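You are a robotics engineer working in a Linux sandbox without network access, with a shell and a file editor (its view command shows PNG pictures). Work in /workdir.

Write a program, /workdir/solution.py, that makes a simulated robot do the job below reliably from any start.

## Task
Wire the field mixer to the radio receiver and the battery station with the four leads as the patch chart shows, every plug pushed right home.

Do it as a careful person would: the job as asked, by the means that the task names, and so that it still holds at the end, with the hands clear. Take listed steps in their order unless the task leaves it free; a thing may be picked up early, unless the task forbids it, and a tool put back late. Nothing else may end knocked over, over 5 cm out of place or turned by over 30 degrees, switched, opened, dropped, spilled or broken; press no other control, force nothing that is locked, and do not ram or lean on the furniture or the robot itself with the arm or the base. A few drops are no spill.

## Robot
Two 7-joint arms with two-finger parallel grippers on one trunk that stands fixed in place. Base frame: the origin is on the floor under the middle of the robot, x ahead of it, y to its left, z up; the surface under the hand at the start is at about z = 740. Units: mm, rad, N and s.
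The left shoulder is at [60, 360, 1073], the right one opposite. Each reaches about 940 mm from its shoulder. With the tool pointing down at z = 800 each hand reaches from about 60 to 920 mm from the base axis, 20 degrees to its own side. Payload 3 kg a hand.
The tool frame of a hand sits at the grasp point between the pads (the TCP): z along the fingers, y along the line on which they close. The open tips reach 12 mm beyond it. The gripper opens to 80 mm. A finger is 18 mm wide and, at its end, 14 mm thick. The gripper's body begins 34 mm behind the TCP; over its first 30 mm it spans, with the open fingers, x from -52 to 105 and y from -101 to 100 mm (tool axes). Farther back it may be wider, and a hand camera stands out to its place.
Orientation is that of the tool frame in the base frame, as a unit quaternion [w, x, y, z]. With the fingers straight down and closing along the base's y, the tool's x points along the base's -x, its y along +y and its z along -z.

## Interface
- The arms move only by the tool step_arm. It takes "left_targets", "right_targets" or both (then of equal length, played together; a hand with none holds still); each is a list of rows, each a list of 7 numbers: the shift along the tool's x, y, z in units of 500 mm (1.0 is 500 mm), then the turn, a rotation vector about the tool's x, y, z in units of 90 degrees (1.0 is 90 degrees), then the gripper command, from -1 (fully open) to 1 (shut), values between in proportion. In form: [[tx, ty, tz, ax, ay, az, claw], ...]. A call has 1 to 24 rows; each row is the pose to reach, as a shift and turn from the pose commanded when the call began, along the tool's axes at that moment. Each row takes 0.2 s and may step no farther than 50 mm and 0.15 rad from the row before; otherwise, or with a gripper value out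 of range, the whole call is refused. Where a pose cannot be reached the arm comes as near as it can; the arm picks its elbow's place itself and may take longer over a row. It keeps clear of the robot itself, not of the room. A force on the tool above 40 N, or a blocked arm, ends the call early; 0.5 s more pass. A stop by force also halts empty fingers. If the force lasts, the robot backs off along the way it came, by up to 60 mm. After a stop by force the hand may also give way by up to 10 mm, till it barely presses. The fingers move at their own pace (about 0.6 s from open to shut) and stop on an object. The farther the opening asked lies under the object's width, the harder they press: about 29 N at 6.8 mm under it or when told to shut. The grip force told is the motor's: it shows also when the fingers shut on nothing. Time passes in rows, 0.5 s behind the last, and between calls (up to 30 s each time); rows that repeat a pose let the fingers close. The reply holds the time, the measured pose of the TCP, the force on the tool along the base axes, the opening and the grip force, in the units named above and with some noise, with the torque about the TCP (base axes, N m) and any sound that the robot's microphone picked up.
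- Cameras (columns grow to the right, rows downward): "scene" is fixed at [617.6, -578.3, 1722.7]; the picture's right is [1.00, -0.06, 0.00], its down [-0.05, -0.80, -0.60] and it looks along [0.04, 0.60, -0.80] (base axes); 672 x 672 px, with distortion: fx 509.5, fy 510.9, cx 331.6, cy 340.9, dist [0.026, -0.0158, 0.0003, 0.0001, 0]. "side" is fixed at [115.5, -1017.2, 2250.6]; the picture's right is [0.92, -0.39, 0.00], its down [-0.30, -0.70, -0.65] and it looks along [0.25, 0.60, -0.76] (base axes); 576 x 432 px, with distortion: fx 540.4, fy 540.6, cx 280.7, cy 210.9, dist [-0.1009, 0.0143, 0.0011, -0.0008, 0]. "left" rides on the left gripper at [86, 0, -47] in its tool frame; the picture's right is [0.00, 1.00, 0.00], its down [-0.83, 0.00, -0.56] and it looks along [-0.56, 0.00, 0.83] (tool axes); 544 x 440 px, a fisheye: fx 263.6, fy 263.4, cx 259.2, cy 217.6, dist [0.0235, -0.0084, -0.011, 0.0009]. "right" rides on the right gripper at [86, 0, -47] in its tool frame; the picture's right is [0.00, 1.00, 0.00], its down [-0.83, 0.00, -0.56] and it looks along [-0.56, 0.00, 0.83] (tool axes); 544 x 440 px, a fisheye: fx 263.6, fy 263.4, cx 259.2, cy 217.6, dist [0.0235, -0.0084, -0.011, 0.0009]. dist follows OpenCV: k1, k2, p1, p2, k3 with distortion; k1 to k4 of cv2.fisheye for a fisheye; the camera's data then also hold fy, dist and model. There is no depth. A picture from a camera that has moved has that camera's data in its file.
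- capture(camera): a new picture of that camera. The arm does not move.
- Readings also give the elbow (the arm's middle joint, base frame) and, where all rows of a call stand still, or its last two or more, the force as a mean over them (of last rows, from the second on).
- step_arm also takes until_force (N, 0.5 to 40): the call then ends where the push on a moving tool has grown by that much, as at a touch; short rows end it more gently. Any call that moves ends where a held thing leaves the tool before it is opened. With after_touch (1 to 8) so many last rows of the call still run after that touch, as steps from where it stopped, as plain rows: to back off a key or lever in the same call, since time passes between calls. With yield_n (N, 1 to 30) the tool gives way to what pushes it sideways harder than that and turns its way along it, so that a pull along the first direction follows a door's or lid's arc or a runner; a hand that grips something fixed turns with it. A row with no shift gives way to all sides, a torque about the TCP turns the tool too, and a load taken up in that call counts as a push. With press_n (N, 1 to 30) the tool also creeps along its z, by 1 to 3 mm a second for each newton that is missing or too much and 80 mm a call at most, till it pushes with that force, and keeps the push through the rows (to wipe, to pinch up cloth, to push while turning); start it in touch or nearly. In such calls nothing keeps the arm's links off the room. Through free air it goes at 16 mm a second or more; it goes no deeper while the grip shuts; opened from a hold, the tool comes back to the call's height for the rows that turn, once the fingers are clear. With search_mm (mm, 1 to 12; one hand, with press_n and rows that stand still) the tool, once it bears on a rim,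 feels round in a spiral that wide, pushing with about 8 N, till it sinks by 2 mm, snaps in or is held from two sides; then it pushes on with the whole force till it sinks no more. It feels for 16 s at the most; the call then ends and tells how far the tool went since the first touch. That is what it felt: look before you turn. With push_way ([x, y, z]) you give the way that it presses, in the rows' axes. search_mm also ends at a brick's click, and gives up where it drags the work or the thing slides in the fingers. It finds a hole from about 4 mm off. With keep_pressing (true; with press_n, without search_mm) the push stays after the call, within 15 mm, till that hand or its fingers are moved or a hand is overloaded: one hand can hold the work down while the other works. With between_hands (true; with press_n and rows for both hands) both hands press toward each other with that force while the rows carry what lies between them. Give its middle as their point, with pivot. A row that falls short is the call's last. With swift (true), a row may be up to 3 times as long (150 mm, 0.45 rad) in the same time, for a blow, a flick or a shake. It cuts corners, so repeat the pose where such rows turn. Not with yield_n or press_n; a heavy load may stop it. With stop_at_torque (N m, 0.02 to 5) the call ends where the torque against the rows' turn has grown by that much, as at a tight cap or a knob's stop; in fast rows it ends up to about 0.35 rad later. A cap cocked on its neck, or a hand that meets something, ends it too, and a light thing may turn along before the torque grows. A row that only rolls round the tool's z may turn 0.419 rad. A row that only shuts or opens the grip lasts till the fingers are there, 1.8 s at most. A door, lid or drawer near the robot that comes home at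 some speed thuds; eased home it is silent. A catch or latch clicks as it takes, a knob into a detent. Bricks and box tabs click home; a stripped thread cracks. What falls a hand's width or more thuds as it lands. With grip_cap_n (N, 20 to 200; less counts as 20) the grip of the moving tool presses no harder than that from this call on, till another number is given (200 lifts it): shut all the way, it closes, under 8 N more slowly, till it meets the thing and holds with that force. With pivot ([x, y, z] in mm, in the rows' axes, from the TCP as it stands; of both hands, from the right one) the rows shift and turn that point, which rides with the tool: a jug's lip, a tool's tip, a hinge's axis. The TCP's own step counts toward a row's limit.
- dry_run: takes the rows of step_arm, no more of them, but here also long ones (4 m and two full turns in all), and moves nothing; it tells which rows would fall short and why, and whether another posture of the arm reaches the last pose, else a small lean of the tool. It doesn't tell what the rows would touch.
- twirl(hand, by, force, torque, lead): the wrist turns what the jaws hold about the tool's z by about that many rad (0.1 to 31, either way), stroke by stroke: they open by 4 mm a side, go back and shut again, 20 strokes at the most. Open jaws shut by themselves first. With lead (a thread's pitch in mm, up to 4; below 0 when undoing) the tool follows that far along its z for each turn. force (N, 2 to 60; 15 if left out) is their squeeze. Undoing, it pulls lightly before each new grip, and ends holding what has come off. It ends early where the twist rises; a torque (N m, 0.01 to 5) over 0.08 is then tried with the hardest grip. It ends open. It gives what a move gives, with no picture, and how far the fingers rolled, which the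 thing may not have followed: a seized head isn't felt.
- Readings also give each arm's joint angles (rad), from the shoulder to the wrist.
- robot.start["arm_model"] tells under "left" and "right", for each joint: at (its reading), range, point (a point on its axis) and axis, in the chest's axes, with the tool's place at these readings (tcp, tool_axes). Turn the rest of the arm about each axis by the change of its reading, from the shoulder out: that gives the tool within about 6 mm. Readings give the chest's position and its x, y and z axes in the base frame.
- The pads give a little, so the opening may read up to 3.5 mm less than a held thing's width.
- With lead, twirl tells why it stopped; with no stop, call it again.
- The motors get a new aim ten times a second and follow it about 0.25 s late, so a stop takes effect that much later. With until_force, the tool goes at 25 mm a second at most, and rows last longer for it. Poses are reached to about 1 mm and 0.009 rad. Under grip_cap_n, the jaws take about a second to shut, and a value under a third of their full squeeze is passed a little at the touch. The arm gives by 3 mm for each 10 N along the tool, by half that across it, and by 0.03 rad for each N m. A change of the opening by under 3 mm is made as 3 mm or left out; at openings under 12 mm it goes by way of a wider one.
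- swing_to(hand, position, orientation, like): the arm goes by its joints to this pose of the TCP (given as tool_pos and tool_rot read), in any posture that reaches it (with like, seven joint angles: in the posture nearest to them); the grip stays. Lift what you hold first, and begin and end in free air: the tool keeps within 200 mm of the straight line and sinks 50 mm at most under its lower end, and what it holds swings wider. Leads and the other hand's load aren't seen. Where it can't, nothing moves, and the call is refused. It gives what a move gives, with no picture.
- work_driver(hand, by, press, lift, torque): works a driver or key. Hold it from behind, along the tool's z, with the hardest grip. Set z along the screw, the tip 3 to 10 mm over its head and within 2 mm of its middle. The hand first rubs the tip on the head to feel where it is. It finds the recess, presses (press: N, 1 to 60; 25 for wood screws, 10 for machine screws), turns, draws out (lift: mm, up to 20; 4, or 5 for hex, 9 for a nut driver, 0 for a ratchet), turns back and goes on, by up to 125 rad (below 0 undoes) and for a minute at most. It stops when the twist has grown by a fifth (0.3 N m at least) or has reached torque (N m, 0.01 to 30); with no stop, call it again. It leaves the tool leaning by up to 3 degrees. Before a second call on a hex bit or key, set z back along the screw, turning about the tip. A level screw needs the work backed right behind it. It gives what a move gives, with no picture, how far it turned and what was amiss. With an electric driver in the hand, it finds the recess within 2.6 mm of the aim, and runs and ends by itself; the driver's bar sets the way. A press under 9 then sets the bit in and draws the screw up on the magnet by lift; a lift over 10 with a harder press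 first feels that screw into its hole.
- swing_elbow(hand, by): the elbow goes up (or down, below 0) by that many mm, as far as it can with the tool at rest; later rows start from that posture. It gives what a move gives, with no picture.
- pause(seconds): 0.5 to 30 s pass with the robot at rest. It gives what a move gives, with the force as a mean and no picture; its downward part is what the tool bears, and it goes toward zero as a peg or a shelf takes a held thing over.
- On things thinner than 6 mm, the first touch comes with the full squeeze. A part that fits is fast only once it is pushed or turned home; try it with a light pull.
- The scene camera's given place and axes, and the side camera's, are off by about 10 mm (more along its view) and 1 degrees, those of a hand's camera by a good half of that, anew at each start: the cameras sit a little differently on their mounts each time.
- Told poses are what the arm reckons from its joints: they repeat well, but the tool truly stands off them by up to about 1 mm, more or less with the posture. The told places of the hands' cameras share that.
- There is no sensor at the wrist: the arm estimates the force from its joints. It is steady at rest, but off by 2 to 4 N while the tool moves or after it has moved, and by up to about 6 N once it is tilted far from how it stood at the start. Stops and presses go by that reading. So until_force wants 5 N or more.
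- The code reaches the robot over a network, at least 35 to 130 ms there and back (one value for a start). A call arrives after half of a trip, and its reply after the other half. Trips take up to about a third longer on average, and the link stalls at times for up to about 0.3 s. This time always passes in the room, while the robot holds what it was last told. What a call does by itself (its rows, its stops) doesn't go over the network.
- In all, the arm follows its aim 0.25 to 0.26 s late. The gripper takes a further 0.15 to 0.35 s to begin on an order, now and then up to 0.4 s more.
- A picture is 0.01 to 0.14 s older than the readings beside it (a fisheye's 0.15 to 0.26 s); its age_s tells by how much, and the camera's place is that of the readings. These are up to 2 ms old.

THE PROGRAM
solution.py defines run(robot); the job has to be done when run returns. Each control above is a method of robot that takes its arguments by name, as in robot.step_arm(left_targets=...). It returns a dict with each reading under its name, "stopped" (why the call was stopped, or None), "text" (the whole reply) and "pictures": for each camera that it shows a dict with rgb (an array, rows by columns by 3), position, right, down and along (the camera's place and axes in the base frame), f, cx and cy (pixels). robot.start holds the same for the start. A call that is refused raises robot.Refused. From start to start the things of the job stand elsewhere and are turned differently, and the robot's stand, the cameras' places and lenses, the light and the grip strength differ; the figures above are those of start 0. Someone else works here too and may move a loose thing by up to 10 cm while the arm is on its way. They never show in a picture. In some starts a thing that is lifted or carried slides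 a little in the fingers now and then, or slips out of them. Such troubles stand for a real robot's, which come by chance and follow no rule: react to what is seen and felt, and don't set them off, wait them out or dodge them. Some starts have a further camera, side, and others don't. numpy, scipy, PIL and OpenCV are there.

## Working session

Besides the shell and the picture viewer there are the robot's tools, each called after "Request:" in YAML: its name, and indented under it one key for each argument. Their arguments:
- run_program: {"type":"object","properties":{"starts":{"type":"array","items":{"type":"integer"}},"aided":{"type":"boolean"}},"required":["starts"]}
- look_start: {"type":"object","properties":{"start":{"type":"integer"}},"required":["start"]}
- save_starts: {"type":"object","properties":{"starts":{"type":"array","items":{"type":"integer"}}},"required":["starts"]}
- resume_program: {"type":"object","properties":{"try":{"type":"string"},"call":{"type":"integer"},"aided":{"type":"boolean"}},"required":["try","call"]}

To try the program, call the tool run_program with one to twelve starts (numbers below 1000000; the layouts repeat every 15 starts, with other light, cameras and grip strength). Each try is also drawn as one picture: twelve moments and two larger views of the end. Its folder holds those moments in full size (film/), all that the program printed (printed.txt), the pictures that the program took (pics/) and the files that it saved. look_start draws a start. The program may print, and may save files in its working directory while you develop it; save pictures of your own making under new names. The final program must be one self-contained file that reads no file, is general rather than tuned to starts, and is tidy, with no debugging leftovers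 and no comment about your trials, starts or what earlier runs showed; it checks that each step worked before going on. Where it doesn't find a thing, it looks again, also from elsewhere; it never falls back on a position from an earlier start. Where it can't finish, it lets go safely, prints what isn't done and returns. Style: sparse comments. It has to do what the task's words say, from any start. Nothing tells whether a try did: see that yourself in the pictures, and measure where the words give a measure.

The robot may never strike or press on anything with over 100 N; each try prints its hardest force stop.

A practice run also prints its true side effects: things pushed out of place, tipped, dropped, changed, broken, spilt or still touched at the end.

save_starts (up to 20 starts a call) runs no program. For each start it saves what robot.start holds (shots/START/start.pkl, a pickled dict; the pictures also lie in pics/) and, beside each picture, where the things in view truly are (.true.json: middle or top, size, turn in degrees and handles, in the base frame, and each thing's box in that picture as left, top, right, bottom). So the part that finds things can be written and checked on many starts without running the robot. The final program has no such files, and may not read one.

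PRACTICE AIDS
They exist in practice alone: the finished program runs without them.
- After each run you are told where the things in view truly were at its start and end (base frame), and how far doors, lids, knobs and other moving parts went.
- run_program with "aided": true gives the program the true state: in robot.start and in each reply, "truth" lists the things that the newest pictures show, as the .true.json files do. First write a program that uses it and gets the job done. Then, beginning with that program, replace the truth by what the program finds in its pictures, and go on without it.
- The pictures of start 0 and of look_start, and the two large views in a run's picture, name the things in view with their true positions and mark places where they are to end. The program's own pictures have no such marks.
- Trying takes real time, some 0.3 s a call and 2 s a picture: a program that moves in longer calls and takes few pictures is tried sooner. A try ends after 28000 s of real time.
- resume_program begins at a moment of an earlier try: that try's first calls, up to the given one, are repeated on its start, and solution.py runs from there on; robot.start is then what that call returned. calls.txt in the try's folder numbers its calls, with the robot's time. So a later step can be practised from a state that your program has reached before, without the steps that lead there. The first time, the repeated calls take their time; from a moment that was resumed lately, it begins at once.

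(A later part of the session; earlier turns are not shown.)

Request:
run_program:
  starts: [100005,111001,122012,133008,144004,155015,166011,177007,188018,199014,210010,221021]
  aided: false

```text
start 100005: the program ran to its end; ended at 829 s after 468 calls; force stops 0; side effects: none; picture: runs/044_start100005/film.png
truly, at the start (base frame, mm): red lead middle [612.0, 847.0, 743.0]; red plug middle [650.0, 720.0, 747.0], turned 24.0 degrees; red plug middle [688.0, 738.0, 747.0], turned 24.0 degrees; blue lead middle [483.0, 786.0, 743.0]; blue plug middle [537.0, 665.0, 747.0], turned 32.0 degrees; blue plug middle [572.0, 688.0, 747.0], turned 32.0 degrees; yellow lead middle [851.0, -386.0, 743.0]; yellow plug middle [849.0, -261.0, 746.0], turned 173.0 degrees; yellow plug middle [891.0, -267.0, 746.0], turned 173.0 degrees; white lead middle [644.0, -414.0, 743.0]; white plug middle [671.0, -294.0, 746.0], turned 158.0 degrees; white plug middle [709.0, -310.0, 746.0], turned 158.0 degrees; radio receiver middle [722.0, 466.0, 826.0], turned -88.0 degrees; battery station middle [741.0, -38.0, 797.0], turned -88.0 degrees; work board middle [647.0, 208.0, 745.0], turned -88.0 degrees; field mixer middle [732.0, 211.0, 793.0], turned -88.0 degrees
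truly, at the end (base frame, mm): red lead middle [556.0, 399.0, 780.0]; red plug middle [669.0, 504.0, 791.0], turned 95.0 degrees; red plug middle [677.0, 310.0, 791.0], turned 92.0 degrees; blue lead middle [563.0, 324.0, 770.0]; blue plug middle [672.0, 434.0, 791.0], turned 97.0 degrees; blue plug middle [680.0, 230.0, 791.0], turned 91.0 degrees; yellow lead middle [566.0, 71.0, 778.0]; yellow plug middle [680.0, -6.0, 791.0], turned 89.0 degrees; yellow plug middle [674.0, 149.0, 791.0], turned 92.0 degrees; white lead middle [568.0, 17.0, 773.0]; white plug middle [680.0, -76.0, 791.0], turned 79.0 degrees; white plug middle [673.0, 109.0, 791.0], turned 177.0 degrees; radio receiver middle [725.0, 466.0, 826.0], turned -88.0 degrees

start 111001: the program ran to its end; ended at 839 s after 483 calls; force stops 0; side effects: none; picture: runs/044_start111001/film.png
truly, at the start (base frame, mm): red lead middle [669.0, 849.0, 743.0]; red plug middle [667.0, 717.0, 747.0], turned 4.0 degrees; red plug middle [708.0, 722.0, 747.0], turned 8.0 degrees; blue lead middle [572.0, 807.0, 743.0]; blue plug middle [581.0, 667.0, 747.0], turned 4.0 degrees; blue plug middle [628.0, 695.0, 747.0], turned 7.0 degrees; yellow lead middle [882.0, -381.0, 743.0]; yellow plug middle [896.0, -257.0, 746.0], turned 165.0 degrees; yellow plug middle [936.0, -268.0, 746.0], turned 165.0 degrees; white lead middle [790.0, -412.0, 743.0]; white plug middle [724.0, -308.0, 746.0], turned -157.0 degrees; white plug middle [763.0, -292.0, 746.0], turned -157.0 degrees; battery station middle [776.0, -46.0, 797.0], turned -93.0 degrees; field mixer middle [788.0, 204.0, 793.0], turned -93.0 degrees; work board middle [703.0, 208.0, 745.0], turned -93.0 degrees
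truly, at the end (base frame, mm): red lead middle [631.0, 407.0, 780.0]; red plug middle [752.0, 502.0, 791.0], turned 93.0 degrees; red plug middle [741.0, 307.0, 791.0], turned 87.0 degrees; blue lead middle [630.0, 331.0, 769.0]; blue plug middle [748.0, 432.0, 791.0], turned 92.0 degrees; blue plug middle [737.0, 227.0, 791.0], turned 87.0 degrees; yellow lead middle [617.0, 75.0, 776.0]; yellow plug middle [718.0, -8.0, 791.0], turned 85.0 degrees; yellow plug middle [725.0, 147.0, 791.0], turned 87.0 degrees; white lead middle [617.0, 22.0, 777.0]; white plug middle [712.0, -77.0, 791.0], turned 80.0 degrees; white plug middle [721.0, 107.0, 791.0], turned 87.0 degrees
truly, parts that move: lens case lid turns from 0 (shut) to 100 (open) degrees: 100 at the start, 100 to 100 on the way, 100 at the end

start 122012: the program ran to its end; ended at 911 s after 515 calls; force stops 0; side effects: none; picture: runs/044_start122012/film.png
truly, at the start (base frame, mm): red lead middle [636.0, 837.0, 743.0]; red plug middle [700.0, 721.0, 747.0], turned 36.0 degrees; red plug middle [733.0, 747.0, 747.0], turned 37.0 degrees; blue lead middle [530.0, 876.0, 743.0]; blue plug middle [525.0, 743.0, 747.0], turned 5.0 degrees; blue plug middle [566.0, 748.0, 747.0], turned 5.0 degrees; yellow lead middle [859.0, -322.0, 743.0]; yellow plug middle [851.0, -198.0, 746.0], turned 175.0 degrees; yellow plug middle [893.0, -202.0, 746.0], turned 175.0 degrees; white lead middle [722.0, -330.0, 743.0]; white plug middle [689.0, -212.0, 746.0], turned -173.0 degrees; white plug middle [730.0, -207.0, 746.0], turned -173.0 degrees; battery station middle [745.0, 11.0, 797.0], turned -90.0 degrees; field mixer middle [745.0, 261.0, 793.0], turned -90.0 degrees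; work board middle [660.0, 261.0, 745.0], turned -90.0 degrees
truly, at the end (base frame, mm): red lead middle [577.0, 455.0, 780.0]; red plug middle [694.0, 361.0, 791.0], turned 90.0 degrees; blue lead middle [581.0, 380.0, 770.0]; blue plug middle [695.0, 486.0, 791.0], turned 94.0 degrees; blue plug middle [694.0, 281.0, 791.0], turned 90.0 degrees; yellow lead middle [580.0, 124.0, 776.0]; yellow plug middle [686.0, 46.0, 791.0], turned 87.0 degrees; yellow plug middle [685.0, 201.0, 791.0], turned 90.0 degrees; white lead middle [583.0, 71.0, 777.0]; white plug middle [683.0, -24.0, 791.0], turned 82.0 degrees; white plug middle [683.0, 161.0, 791.0], turned 91.0 degrees; radio receiver middle [749.0, 516.0, 826.0], turned -90.0 degrees
Setback: the blue plug has slid in the fingers.

start 133008: the program ran to its end; ended at 840 s after 475 calls; force stops 1, the hardest at 40 N; side effects: none; picture: runs/044_start133008/film.png
truly, at the start (base frame, mm): red lead middle [636.0, 915.0, 743.0]; red plug middle [624.0, 783.0, 747.0], turned 2.0 degrees; red plug middle [666.0, 786.0, 747.0], turned 2.0 degrees; blue lead middle [489.0, 828.0, 743.0]; blue plug middle [428.0, 710.0, 747.0], turned -20.0 degrees; blue plug middle [468.0, 697.0, 747.0], turned -20.0 degrees; yellow lead middle [786.0, -275.0, 745.0]; yellow plug middle [836.0, -160.0, 746.0], turned 146.0 degrees; yellow plug middle [871.0, -184.0, 746.0], turned 147.0 degrees; white lead middle [776.0, -301.0, 744.0]; white plug middle [691.0, -211.0, 746.0], turned -147.0 degrees; white plug middle [728.0, -189.0, 746.0], turned -55.0 degrees; battery station middle [754.0, 33.0, 797.0], turned -91.0 degrees; radio receiver middle [762.0, 538.0, 826.0], turned -91.0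 degrees; work board middle [673.0, 285.0, 745.0], turned -91.0 degrees; field mixer middle [758.0, 283.0, 793.0], turned -91.0 degrees
truly, at the end (base frame, mm): red lead middle [593.0, 481.0, 782.0]; red plug middle [713.0, 580.0, 791.0], turned 91.0 degrees; red plug middle [708.0, 384.0, 791.0], turned 89.0 degrees; blue lead middle [596.0, 406.0, 770.0]; blue plug middle [711.0, 510.0, 791.0], turned 93.0 degrees; blue plug middle [707.0, 304.0, 791.0], turned 88.0 degrees; yellow lead middle [591.0, 149.0, 776.0]; yellow plug middle [696.0, 70.0, 791.0], turned 85.0 degrees; yellow plug middle [697.0, 224.0, 791.0], turned 89.0 degrees; white lead middle [592.0, 97.0, 777.0]; white plug middle [692.0, 0.0, 791.0], turned 75.0 degrees; white plug middle [695.0, 184.0, 791.0], turned 90.0 degrees; radio receiver middle [766.0, 539.0, 826.0], turned -92.0 degrees

start 144004: the program ran to its end; ended at 807 s after 462 calls; force stops 0; side effects: none; picture: runs/044_start144004/film.png
truly, at the start (base frame, mm): red lead middle [701.0, 829.0, 743.0]; red plug middle [688.0, 697.0, 747.0], turned 2.0 degrees; red plug middle [730.0, 700.0, 747.0], turned 2.0 degrees; blue lead middle [448.0, 704.0, 743.0]; blue plug middle [436.0, 571.0, 747.0], turned 2.0 degrees; blue plug middle [478.0, 574.0, 747.0], turned 2.0 degrees; yellow lead middle [772.0, -414.0, 743.0]; yellow plug middle [751.0, -291.0, 746.0], turned -179.0 degrees; yellow plug middle [793.0, -291.0, 746.0], turned -179.0 degrees; white lead middle [668.0, -407.0, 743.0]; white plug middle [642.0, -287.0, 746.0], turned -177.0 degrees; white plug middle [684.0, -285.0, 746.0], turned -177.0 degrees; radio receiver middle [762.0, 460.0, 826.0], turned -89.0 degrees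; battery station middle [771.0, -45.0, 797.0], turned -89.0 degrees; work board middle [682.0, 203.0, 745.0], turned -89.0 degrees; field mixer middle [767.0, 205.0, 793.0], turned -89.0 degrees
truly, at the end (base frame, mm): red lead middle [601.0, 397.0, 780.0]; red plug middle [710.0, 499.0, 791.0], turned 95.0 degrees; red plug middle [713.0, 304.0, 791.0], turned 91.0 degrees; blue lead middle [596.0, 328.0, 768.0]; blue plug middle [714.0, 224.0, 791.0], turned -89.0 degrees; blue plug middle [711.0, 429.0, 791.0], turned 107.0 degrees; yellow lead middle [599.0, 67.0, 778.0]; yellow plug middle [710.0, -11.0, 791.0], turned 89.0 degrees; yellow plug middle [708.0, 144.0, 791.0], turned 91.0 degrees; white lead middle [611.0, 33.0, 779.0]; white plug middle [709.0, -81.0, 791.0], turned 74.0 degrees; white plug middle [706.0, 104.0, 791.0], turned 91.0 degrees; radio receiver middle [765.0, 460.0, 826.0], turned -89.0 degrees

start 155015: the program ran to its end; ended at 817 s after 474 calls; force stops 0; side effects: none; picture: runs/044_start155015/film.png
truly, at the start (base frame, mm): red lead middle [628.0, 865.0, 743.0]; red plug middle [623.0, 733.0, 747.0], turned 6.0 degrees; red plug middle [665.0, 738.0, 747.0], turned 6.0 degrees; blue lead middle [359.0, 817.0, 743.0]; blue plug middle [411.0, 695.0, 747.0], turned 31.0 degrees; blue plug middle [447.0, 717.0, 747.0], turned 31.0 degrees; yellow lead middle [804.0, -307.0, 744.0]; yellow plug middle [820.0, -188.0, 746.0], turned 163.0 degrees; yellow plug middle [862.0, -193.0, 746.0], turned 162.0 degrees; white lead middle [748.0, -322.0, 743.0]; white plug middle [730.0, -197.0, 746.0], turned 2.0 degrees; white plug middle [772.0, -206.0, 746.0], turned -1.0 degrees; battery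 station middle [726.0, 13.0, 797.0], turned -93.0 degrees; radio receiver middle [755.0, 517.0, 826.0], turned -93.0 degrees; work board middle [656.0, 268.0, 745.0], turned -93.0 degrees; field mixer middle [741.0, 263.0, 793.0], turned -93.0 degrees
truly, at the end (base frame, mm): red lead middle [585.0, 464.0, 776.0]; red plug middle [707.0, 561.0, 791.0], turned 92.0 degrees; red plug middle [695.0, 366.0, 791.0], turned 86.0 degrees; blue lead middle [580.0, 398.0, 768.0]; blue plug middle [691.0, 286.0, 791.0], turned -95.0 degrees; blue plug middle [703.0, 491.0, 791.0], turned 103.0 degrees; yellow lead middle [569.0, 135.0, 776.0]; yellow plug middle [669.0, 52.0, 791.0], turned 82.0 degrees; yellow plug middle [678.0, 206.0, 791.0], turned 87.0 degrees; white lead middle [569.0, 82.0, 777.0]; white plug middle [662.0, -18.0, 791.0], turned 55.0 degrees; white plug middle [673.0, 166.0, 791.0], turned 87.0 degrees; radio receiver middle [759.0, 517.0, 826.0], turned -94.0 degrees

start 166011: the program ran to its end; ended at 883 s after 488 calls; force stops 1, the hardest at 40 N; side effects: none; picture: runs/044_start166011/film.png
truly, at the start (base frame, mm): red lead middle [683.0, 863.0, 743.0]; red plug middle [692.0, 736.0, 747.0], turned 11.0 degrees; red plug middle [733.0, 736.0, 747.0], turned 17.0 degrees; blue lead middle [619.0, 870.0, 743.0]; blue plug middle [602.0, 738.0, 747.0], turned 0.0 degrees; blue plug middle [644.0, 740.0, 747.0], turned 2.0 degrees; yellow lead middle [823.0, -394.0, 743.0]; yellow plug middle [864.0, -276.0, 746.0], turned 153.0 degrees; yellow plug middle [901.0, -297.0, 746.0], turned 153.0 degrees; white lead middle [660.0, -417.0, 743.0]; white plug middle [658.0, -294.0, 746.0], turned 172.0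 degrees; white plug middle [699.0, -301.0, 746.0], turned 172.0 degrees; battery station middle [730.0, -24.0, 797.0], turned -89.0 degrees; field mixer middle [727.0, 226.0, 793.0], turned -89.0 degrees; radio receiver middle [725.0, 481.0, 826.0], turned -89.0 degrees; work board middle [642.0, 225.0, 745.0], turned -89.0 degrees
truly, at the end (base frame, mm): red lead middle [557.0, 418.0, 781.0]; red plug middle [673.0, 520.0, 791.0], turned 93.0 degrees; red plug middle [675.0, 325.0, 791.0], turned 91.0 degrees; blue lead middle [562.0, 342.0, 770.0]; blue plug middle [674.0, 450.0, 791.0], turned 98.0 degrees; blue plug middle [676.0, 245.0, 791.0], turned 90.0 degrees; yellow lead middle [559.0, 90.0, 778.0]; yellow plug middle [670.0, 11.0, 791.0], turned 89.0 degrees; yellow plug middle [668.0, 165.0, 791.0], turned 91.0 degrees; white lead middle [561.0, 36.0, 777.0]; white plug middle [669.0, -59.0, 791.0], turned 79.0 degrees; white plug middle [667.0, 125.0, 791.0], turned 92.0 degrees; radio receiver middle [727.0, 481.0, 826.0], turned -89.0 degrees

start 177007: the program ran to its end; ended at 1301 s after 746 calls; force stops 2, the hardest at 40 N; side effects: none; picture: runs/044_start177007/film.png
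truly, at the start (base frame, mm): red lead middle [640.0, 894.0, 743.0]; red plug middle [693.0, 773.0, 747.0], turned 31.0 degrees; red plug middle [729.0, 795.0, 747.0], turned 31.0 degrees; blue lead middle [487.0, 882.0, 743.0]; blue plug middle [488.0, 749.0, 747.0], turned 8.0 degrees; blue plug middle [530.0, 756.0, 747.0], turned 8.0 degrees; yellow lead middle [863.0, -340.0, 743.0]; yellow plug middle [816.0, -225.0, 746.0], turned -166.0 degrees; yellow plug middle [857.0, -216.0, 746.0], turned -166.0 degrees; white lead middle [719.0, -339.0, 743.0]; white plug middle [672.0, -225.0, 746.0], turned -167.0 degrees; white plug middle [713.0, -216.0, 746.0], turned -167.0 degrees; battery station middle [768.0, -5.0, 797.0], turned -89.0 degrees; work board middle [678.0, 243.0, 745.0], turned -89.0 degrees; radio receiver middle [758.0, 500.0, 826.0], turned -89.0 degrees; field mixer middle [763.0, 245.0, 793.0], turned -89.0 degrees
truly, at the end (base frame, mm): red lead middle [595.0, 429.0, 779.0]; red plug middle [708.0, 540.0, 791.0], turned 93.0 degrees; red plug middle [709.0, 333.0, 791.0], turned 98.0 degrees; blue lead middle [604.0, 353.0, 769.0]; blue plug middle [709.0, 470.0, 791.0], turned 95.0 degrees; blue plug middle [720.0, 254.0, 791.0], turned 98.0 degrees; yellow lead middle [605.0, 105.0, 778.0]; yellow plug middle [710.0, 30.0, 791.0], turned 89.0 degrees; yellow plug middle [724.0, 173.0, 791.0], turned 99.0 degrees; white lead middle [631.0, 45.0, 781.0]; white plug middle [710.0, -40.0, 791.0], turned -72.0 degrees; white plug middle [716.0, 138.0, 762.0], turned -10.0 degrees; radio receiver middle [763.0, 501.0, 826.0], turned -89.0 degrees
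Setback: the white plug has slid in the fingers.
Setback: the white plug is not in the fingers.
Setback: no loose white plug is in sight.
Setback: no loose white plug is in sight.

start 188018: the program ran to its end; ended at 821 s after 467 calls; force stops 0; side effects: none; picture: runs/044_start188018/film.png
truly, at the start (base frame, mm): red lead middle [725.0, 810.0, 743.0]; red plug middle [749.0, 680.0, 747.0], turned 18.0 degrees; red plug middle [788.0, 694.0, 747.0], turned 18.0 degrees; blue lead middle [543.0, 807.0, 743.0]; blue plug middle [492.0, 685.0, 747.0], turned -15.0 degrees; blue plug middle [532.0, 675.0, 747.0], turned -15.0 degrees; yellow lead middle [823.0, -402.0, 743.0]; yellow plug middle [804.0, -279.0, 746.0], turned -180.0 degrees; yellow plug middle [846.0, -280.0, 746.0], turned -180.0 degrees; white lead middle [676.0, -396.0, 743.0]; white plug middle [710.0, -278.0, 746.0], turned 155.0 degrees; white plug middle [747.0, -296.0, 746.0], turned 155.0 degrees; battery station middle [795.0, -55.0, 797.0], turned -92.0 degrees; field mixer middle [803.0, 195.0, 793.0], turned -92.0 degrees; work board middle [718.0, 197.0, 745.0], turned -92.0 degrees; radio receiver middle [811.0, 450.0, 826.0], turned -92.0 degrees
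truly, at the end (base frame, mm): red lead middle [641.0, 396.0, 781.0]; red plug middle [762.0, 493.0, 791.0], turned 91.0 degrees; red plug middle [754.0, 296.0, 791.0], turned 88.0 degrees; blue lead middle [642.0, 320.0, 770.0]; blue plug middle [759.0, 423.0, 791.0], turned 95.0 degrees; blue plug middle [752.0, 216.0, 791.0], turned 88.0 degrees; yellow lead middle [634.0, 63.0, 776.0]; yellow plug middle [737.0, -18.0, 791.0], turned 86.0 degrees; yellow plug middle [742.0, 136.0, 791.0], turned 88.0 degrees; white lead middle [629.0, 12.0, 777.0]; white plug middle [732.0, -88.0, 791.0], turned 78.0 degrees; white plug middle [738.0, 96.0, 791.0], turned 90.0 degrees

start 199014: the program ran to its end; ended at 943 s after 501 calls; force stops 0; side effects: none; picture: runs/044_start199014/film.png
truly, at the start (base frame, mm): red lead middle [663.0, 826.0, 743.0]; red plug middle [705.0, 700.0, 747.0], turned 26.0 degrees; red plug middle [743.0, 720.0, 747.0], turned 26.0 degrees; blue lead middle [525.0, 723.0, 743.0]; blue plug middle [498.0, 593.0, 747.0], turned -4.0 degrees; blue plug middle [540.0, 591.0, 747.0], turned -4.0 degrees; yellow lead middle [829.0, -404.0, 743.0]; yellow plug middle [841.0, -280.0, 746.0], turned 166.0 degrees; yellow plug middle [882.0, -291.0, 746.0], turned 166.0 degrees; white lead middle [759.0, -357.0, 743.0]; white plug middle [759.0, -234.0, 746.0], turned 171.0 degrees; white plug middle [801.0, -241.0, 746.0], turned 171.0 degrees; battery station middle [822.0, -18.0, 797.0], turned -89.0 degrees; radio receiver middle [814.0, 487.0, 826.0], turned -89.0 degrees; work board middle [733.0, 231.0, 745.0], turned -89.0 degrees
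truly, at the end (base frame, mm): red lead middle [649.0, 422.0, 776.0]; red plug middle [765.0, 528.0, 791.0], turned 93.0 degrees; red plug middle [765.0, 329.0, 791.0], turned 92.0 degrees; blue lead middle [650.0, 353.0, 769.0]; blue plug middle [768.0, 249.0, 791.0], turned -88.0 degrees; blue plug middle [766.0, 458.0, 791.0], turned 95.0 degrees; yellow lead middle [653.0, 89.0, 777.0]; yellow plug middle [764.0, 9.0, 791.0], turned -85.0 degrees; yellow plug middle [763.0, 169.0, 791.0], turned 92.0 degrees; white lead middle [662.0, 34.0, 777.0]; white plug middle [766.0, -60.0, 791.0], turned 80.0 degrees; white plug middle [762.0, 129.0, 791.0], turned 93.0 degrees
Setback: the yellow plug has slid in the fingers.

start 210010: the program ran to its end; ended at 863 s after 473 calls; force stops 0; side effects: none; picture: runs/044_start210010/film.png
truly, at the start (base frame, mm): red lead middle [646.0, 878.0, 743.0]; red plug middle [675.0, 749.0, 747.0], turned 20.0 degrees; red plug middle [714.0, 765.0, 747.0], turned 21.0 degrees; blue lead middle [576.0, 767.0, 743.0]; blue plug middle [489.0, 666.0, 747.0], turned -33.0 degrees; blue plug middle [525.0, 644.0, 747.0], turned -33.0 degrees; yellow lead middle [872.0, -298.0, 743.0]; yellow plug middle [799.0, -197.0, 746.0], turned -152.0 degrees; yellow plug middle [837.0, -179.0, 746.0], turned -152.0 degrees; white lead middle [746.0, -304.0, 743.0]; white plug middle [708.0, -188.0, 746.0], turned -171.0 degrees; white plug middle [750.0, -182.0, 746.0], turned -171.0 degrees; camera middle [20.0, 770.0, 924.0], turned 10.0 degrees; battery station middle [805.0, 21.0, 797.0], turned -91.0 degrees
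truly, at the end (base frame, mm): red lead middle [643.0, 470.0, 781.0]; red plug middle [758.0, 372.0, 791.0], turned 90.0 degrees; blue lead middle [645.0, 393.0, 770.0]; blue plug middle [760.0, 499.0, 791.0], turned 93.0 degrees; blue plug middle [757.0, 292.0, 791.0], turned 89.0 degrees; yellow lead middle [642.0, 137.0, 776.0]; yellow plug middle [747.0, 58.0, 791.0], turned 86.0 degrees; yellow plug middle [747.0, 212.0, 791.0], turned 89.0 degrees; white lead middle [644.0, 84.0, 777.0]; white plug middle [743.0, -12.0, 791.0], turned 80.0 degrees; white plug middle [745.0, 172.0, 791.0], turned 89.0 degrees

start 221021: the program ran to its end; ended at 796 s after 468 calls; force stops 0; side effects: none; picture: runs/044_start221021/film.png
truly, at the start (base frame, mm): red lead middle [694.0, 872.0, 743.0]; red plug middle [701.0, 740.0, 747.0], turned 11.0 degrees; red plug middle [742.0, 749.0, 747.0], turned 11.0 degrees; blue lead middle [424.0, 760.0, 743.0]; blue plug middle [416.0, 628.0, 747.0], turned 4.0 degrees; blue plug middle [458.0, 632.0, 747.0], turned 4.0 degrees; yellow lead middle [813.0, -392.0, 743.0]; yellow plug middle [784.0, -270.0, 746.0], turned -175.0 degrees; yellow plug middle [826.0, -268.0, 746.0], turned -175.0 degrees; white lead middle [725.0, -398.0, 743.0]; white plug middle [652.0, -299.0, 746.0], turned -153.0 degrees; white plug middle [690.0, -280.0, 746.0], turned -153.0 degrees; battery station middle [747.0, -24.0, 797.0], turned -90.0 degrees
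truly, at the end (base frame, mm): red lead middle [578.0, 419.0, 775.0]; red plug middle [695.0, 521.0, 791.0], turned 96.0 degrees; red plug middle [695.0, 326.0, 791.0], turned 90.0 degrees; blue lead middle [577.0, 352.0, 768.0]; blue plug middle [695.0, 246.0, 791.0], turned -92.0 degrees; blue plug middle [695.0, 451.0, 791.0], turned 111.0 degrees; yellow lead middle [586.0, 115.0, 783.0]; yellow plug middle [687.0, 11.0, 791.0], turned -86.0 degrees; yellow plug middle [686.0, 167.0, 791.0], turned 90.0 degrees; white lead middle [585.0, 36.0, 777.0]; white plug middle [685.0, -59.0, 791.0], turned 81.0 degrees; white plug middle [684.0, 126.0, 791.0], turned 90.0 degrees; radio receiver middle [749.0, 481.0, 826.0], turned -90.0 degrees
```

```bash
cd /workdir/runs/044_start177007; ls; cat printed.txt; ls pics | grep png | wc -l; head -3 calls.txt; grep -n "capture" calls.txt | awk '{print $1,$2,$3,$4,$5}' | tr '\n' ';' | cut -c1-2500
```

```text
calls.txt
film
film.png
pics
printed.txt
solution.py
Setback: the white plug has slid in the fingers.
Setback: the white plug is not in the fingers.
Setback: no loose white plug is in sight.
Setback: no loose white plug is in sight.
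118
1 2.4 s swing_to
2 3.2 s step_arm
3 5.4 s swing_to
5:5 7.1 s capture ;7:7 9.8 s capture ;9:9 12.0 s capture ;11:11 14.6 s capture ;13:13 17.8 s capture ;15:15 20.7 s capture ;17:17 23.6 s capture ;19:19 27.1 s capture ;21:21 30.1 s capture ;23:23 32.5 s capture ;26:26 36.5 s capture ;32:32 45.5 s capture ;34:34 47.5 s capture ;36:36 50.1 s capture ;38:38 53.3 s capture ;40:40 56.1 s capture ;42:42 59.0 s capture ;44:44 62.4 s capture ;46:46 65.2 s capture ;48:48 67.5 s capture ;52:52 73.1 s capture ;55:55 79.6 s capture ;71:71 115.7 s capture ;73:73 118.2 s capture ;84:84 133.2 s capture ;87:87 137.4 s capture ;103:103 170.5 s capture ;105:105 172.9 s capture ;124:124 207.1 s capture ;128:128 211.0 s capture ;133:133 221.4 s capture ;148:148 253.0 s capture ;153:153 263.4 s capture ;171:171 292.0 s capture ;174:174 300.9 s capture ;186:186 323.2 s capture ;188:188 325.7 s capture ;207:207 381.3 s capture ;227:227 429.8 s capture ;239:239 449.0 s capture ;258:258 493.9 s capture ;268:268 506.9 s capture ;272:272 511.1 s capture ;276:276 515.4 s capture ;282:282 525.1 s capture ;285:285 530.6 s capture ;301:301 567.2 s capture ;303:303 569.7 s capture ;323:323 606.3 s capture ;327:327 610.3 s capture ;330:330 616.3 s capture ;348:348 645.9 s capture ;351:351 651.0 s capture ;362:362 668.2 s capture ;364:364 670.8 s capture ;383:383 703.5 s capture ;387:387 708.5 s capture ;390:390 714.0 s capture ;408:408 751.7 s capture ;410:410 754.2 s capture ;436:436 805.1 s capture ;440:440 809.3 s capture ;443:443 815.6 s capture ;454:454 834.2 s capture ;456:456 836.7 s capture ;480:480 880.7 s capture ;484:484 885.8 s capture ;487:487 890.7 s capture ;504:504 927.1 s capture ;506:506 929.6 s capture ;532:532 982.1 s capture ;536:536 986.7 s capture ;539:539 993.4 s capture ;550:550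 1012.6 s capture ;552:552 1015.2 s capture ;577:577 1062.7 s capture ;581:581 1067.6 s capture ;585:585 1073.0 s capture ;589:589 1078.3 s capture ;593:593 1082.6 s capture ;597:597 1087.0 s capture ;603:603 1097.6 s capture ;609:609 1105.7 s capture ;612:612 1109.3 s capture ;617:617 1117.6 s capture ;622:622 1124.9 s capture ;627:627 1131.2 s capture ;630:630 1135.7 s capture ;635:635 1143.1 s capture ;638:638 1147.1 s capture ;641:641 1152.0 s capture ;644:644 1158.9 s capture ;648:648 1163.1 s capture ;652:652 1167.3 s capture ;658:658 1177.6 s capture ;664:664 1185.6 s capture ;667:667 1188.7 s capture ;672:672 1198.2 s capture ;677:677 1205.5 s capture ;682:682 1211.6 s capture ;685:685 1215.6 s capture ;690:690 1222.0 s capture ;693
```

View /workdir/runs/044_start177007/film.png

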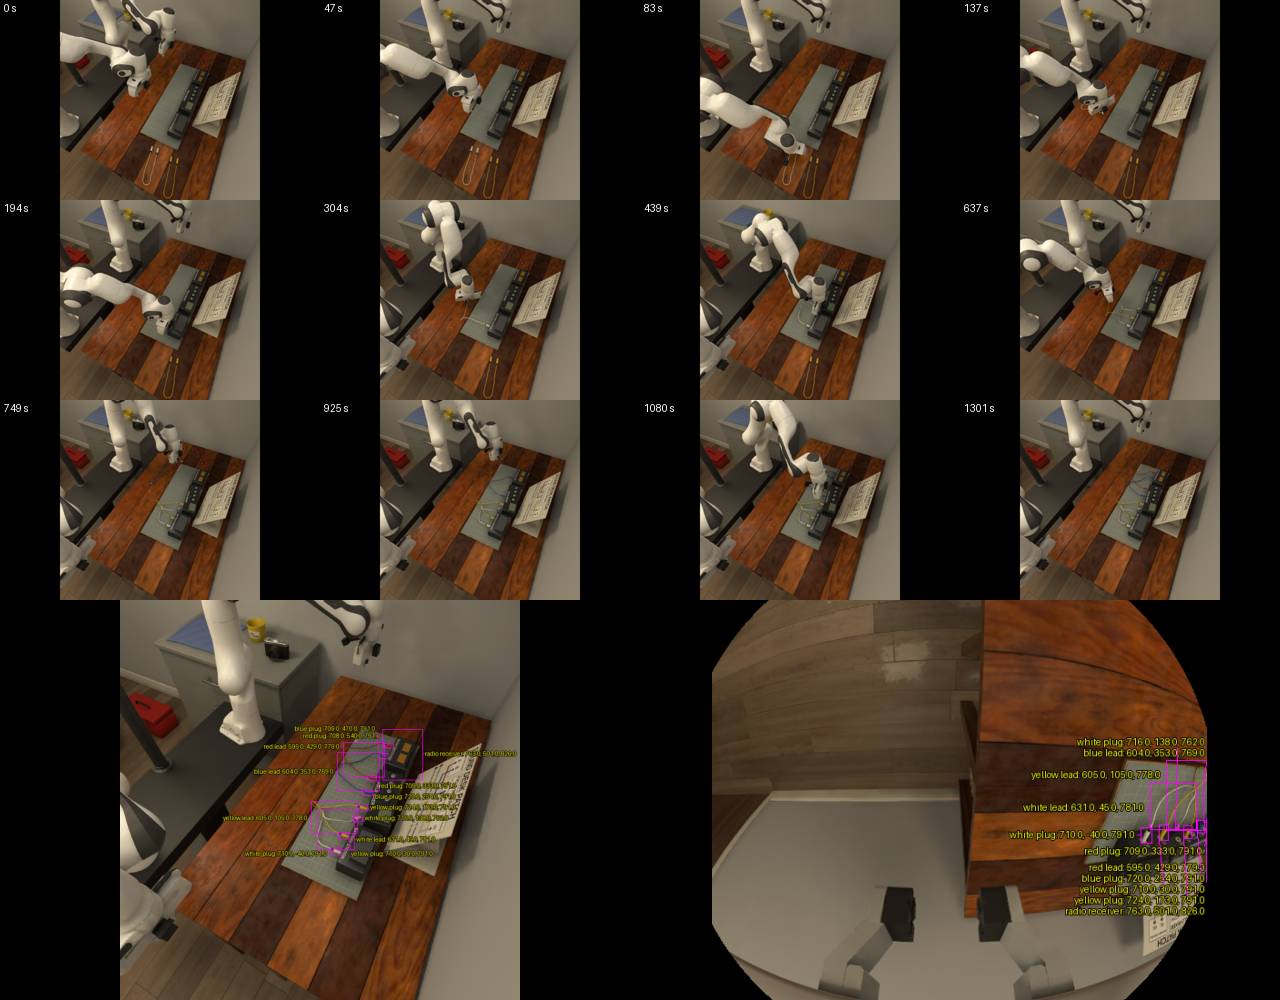

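```bash
cd /workdir; cat runs/044_start177007/printed.txt | head -40; ls runs/044_start177007/pics | tr '\n' ' '; echo; wc -l dev/p/*.py
```

```text
Setback: the white plug has slid in the fingers.
Setback: the white plug is not in the fingers.
Setback: no loose white plug is in sight.
Setback: no loose white plug is in sight.
000_left.json 000_left.png 000_right.json 000_right.png 000_scene.json 000_scene.png 000_side.json 000_side.png 006_left.json 006_left.png 008_left.json 008_left.png 011_left.json 011_left.png 013_left.json 013_left.png 016_left.json 016_left.png 018_left.json 018_left.png 021_left.json 021_left.png 023_left.json 023_left.png 026_left.json 026_left.png 028_left.json 028_left.png 032_left.json 032_left.png 039_right.json 039_right.png 042_right.json 042_right.png 044_right.json 044_right.png 047_right.json 047_right.png 049_right.json 049_right.png 052_right.json 052_right.png 054_right.json 054_right.png 057_right.json 057_right.png 059_right.json 059_right.png 064_right.json 064_right.png 068_right.json 068_right.png 090_right.json 090_right.png 092_right.json 092_right.png 105_right.json 105_right.png 109_right.json 109_right.png 128_right.json 128_right.png 131_right.json 131_right.png 153_right.json 153_right.png 157_right.json 157_right.png 163_left.json 163_left.png 180_left.json 180_left.png 186_right.json 186_right.png 206_left.json 206_left.png 209_left.json 209_left.png 223_left.json 223_left.png 225_left.json 225_left.png 246_left.json 246_left.png 268_left.json 268_left.png 281_left.json 281_left.png 302_left.json 302_left.png 312_left.json 312_left.png 316_left.json 316_left.png 321_left.json 321_left.png 327_right.json 327_right.png 330_right.json 330_right.png 347_right.json 347_right.png 349_right.json 349_right.png 371_right.json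 371_right.png 375_right.json 375_right.png 378_right.json 378_right.png 397_left.json 397_left.png 400_left.json 400_left.png 411_left.json 411_left.png 414_left.json 414_left.png 433_left.json 433_left.png 438_left.json 438_left.png 441_left.json 441_left.png 460_left.json 460_left.png 462_left.json 462_left.png 489_left.json 489_left.png 493_left.json 493_left.png 496_left.json 496_left.png 508_left.json 508_left.png 510_left.json 510_left.png 535_left.json 535_left.png 539_left.json 539_left.png 542_left.json 542_left.png 560_left.json 560_left.png 562_left.json 562_left.png 589_left.json 589_left.png 593_left.json 593_left.png 596_left.json 596_left.png 607_left.json 607_left.png 609_left.json 609_left.png 635_left.json 635_left.png 639_left.json 639_left.png 643_left.json 643_left.png 647_left.json 647_left.png 652_left.json 652_left.png 656_left.json 656_left.png 662_right.json 662_right.png 668_left.json 668_left.png 671_left.json 671_left.png 676_right.json 676_right.png 681_left.json 681_left.png 686_right.json 686_right.png 689_right.json 689_right.png 695_left.json 695_left.png 698_left.json 698_left.png 701_left.json 701_left.png 704_left.json 704_left.png 708_left.json 708_left.png 712_left.json 712_left.png 718_right.json 718_right.png 724_left.json 724_left.png 727_left.json 727_left.png 732_right.json 732_right.png 738_left.json 738_left.png 743_right.json 743_right.png 746_right.json 746_right.png 751_left.json 751_left.png 754_left.json 754_left.png 757_left.json 757_left.png 760_left.json 760_left.png 764_left.json 764_left.png 768_left.json 768_left.png 774_right.json 774_right.png 781_left.json 781_left.png 785_left.json 785_left.png 789_left.json 789_left.png 793_left.json 793_left.png 797_left.json 797_left.png 803_right.json 803_right.png 
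   64 dev/p/00_dbg.py
  278 dev/p/10_base.py
  160 dev/p/20_rings.py
   46 dev/p/30_chart.py
  151 dev/p/40_plugs.py
  533 dev/p/50_job.py
 1232 total
```

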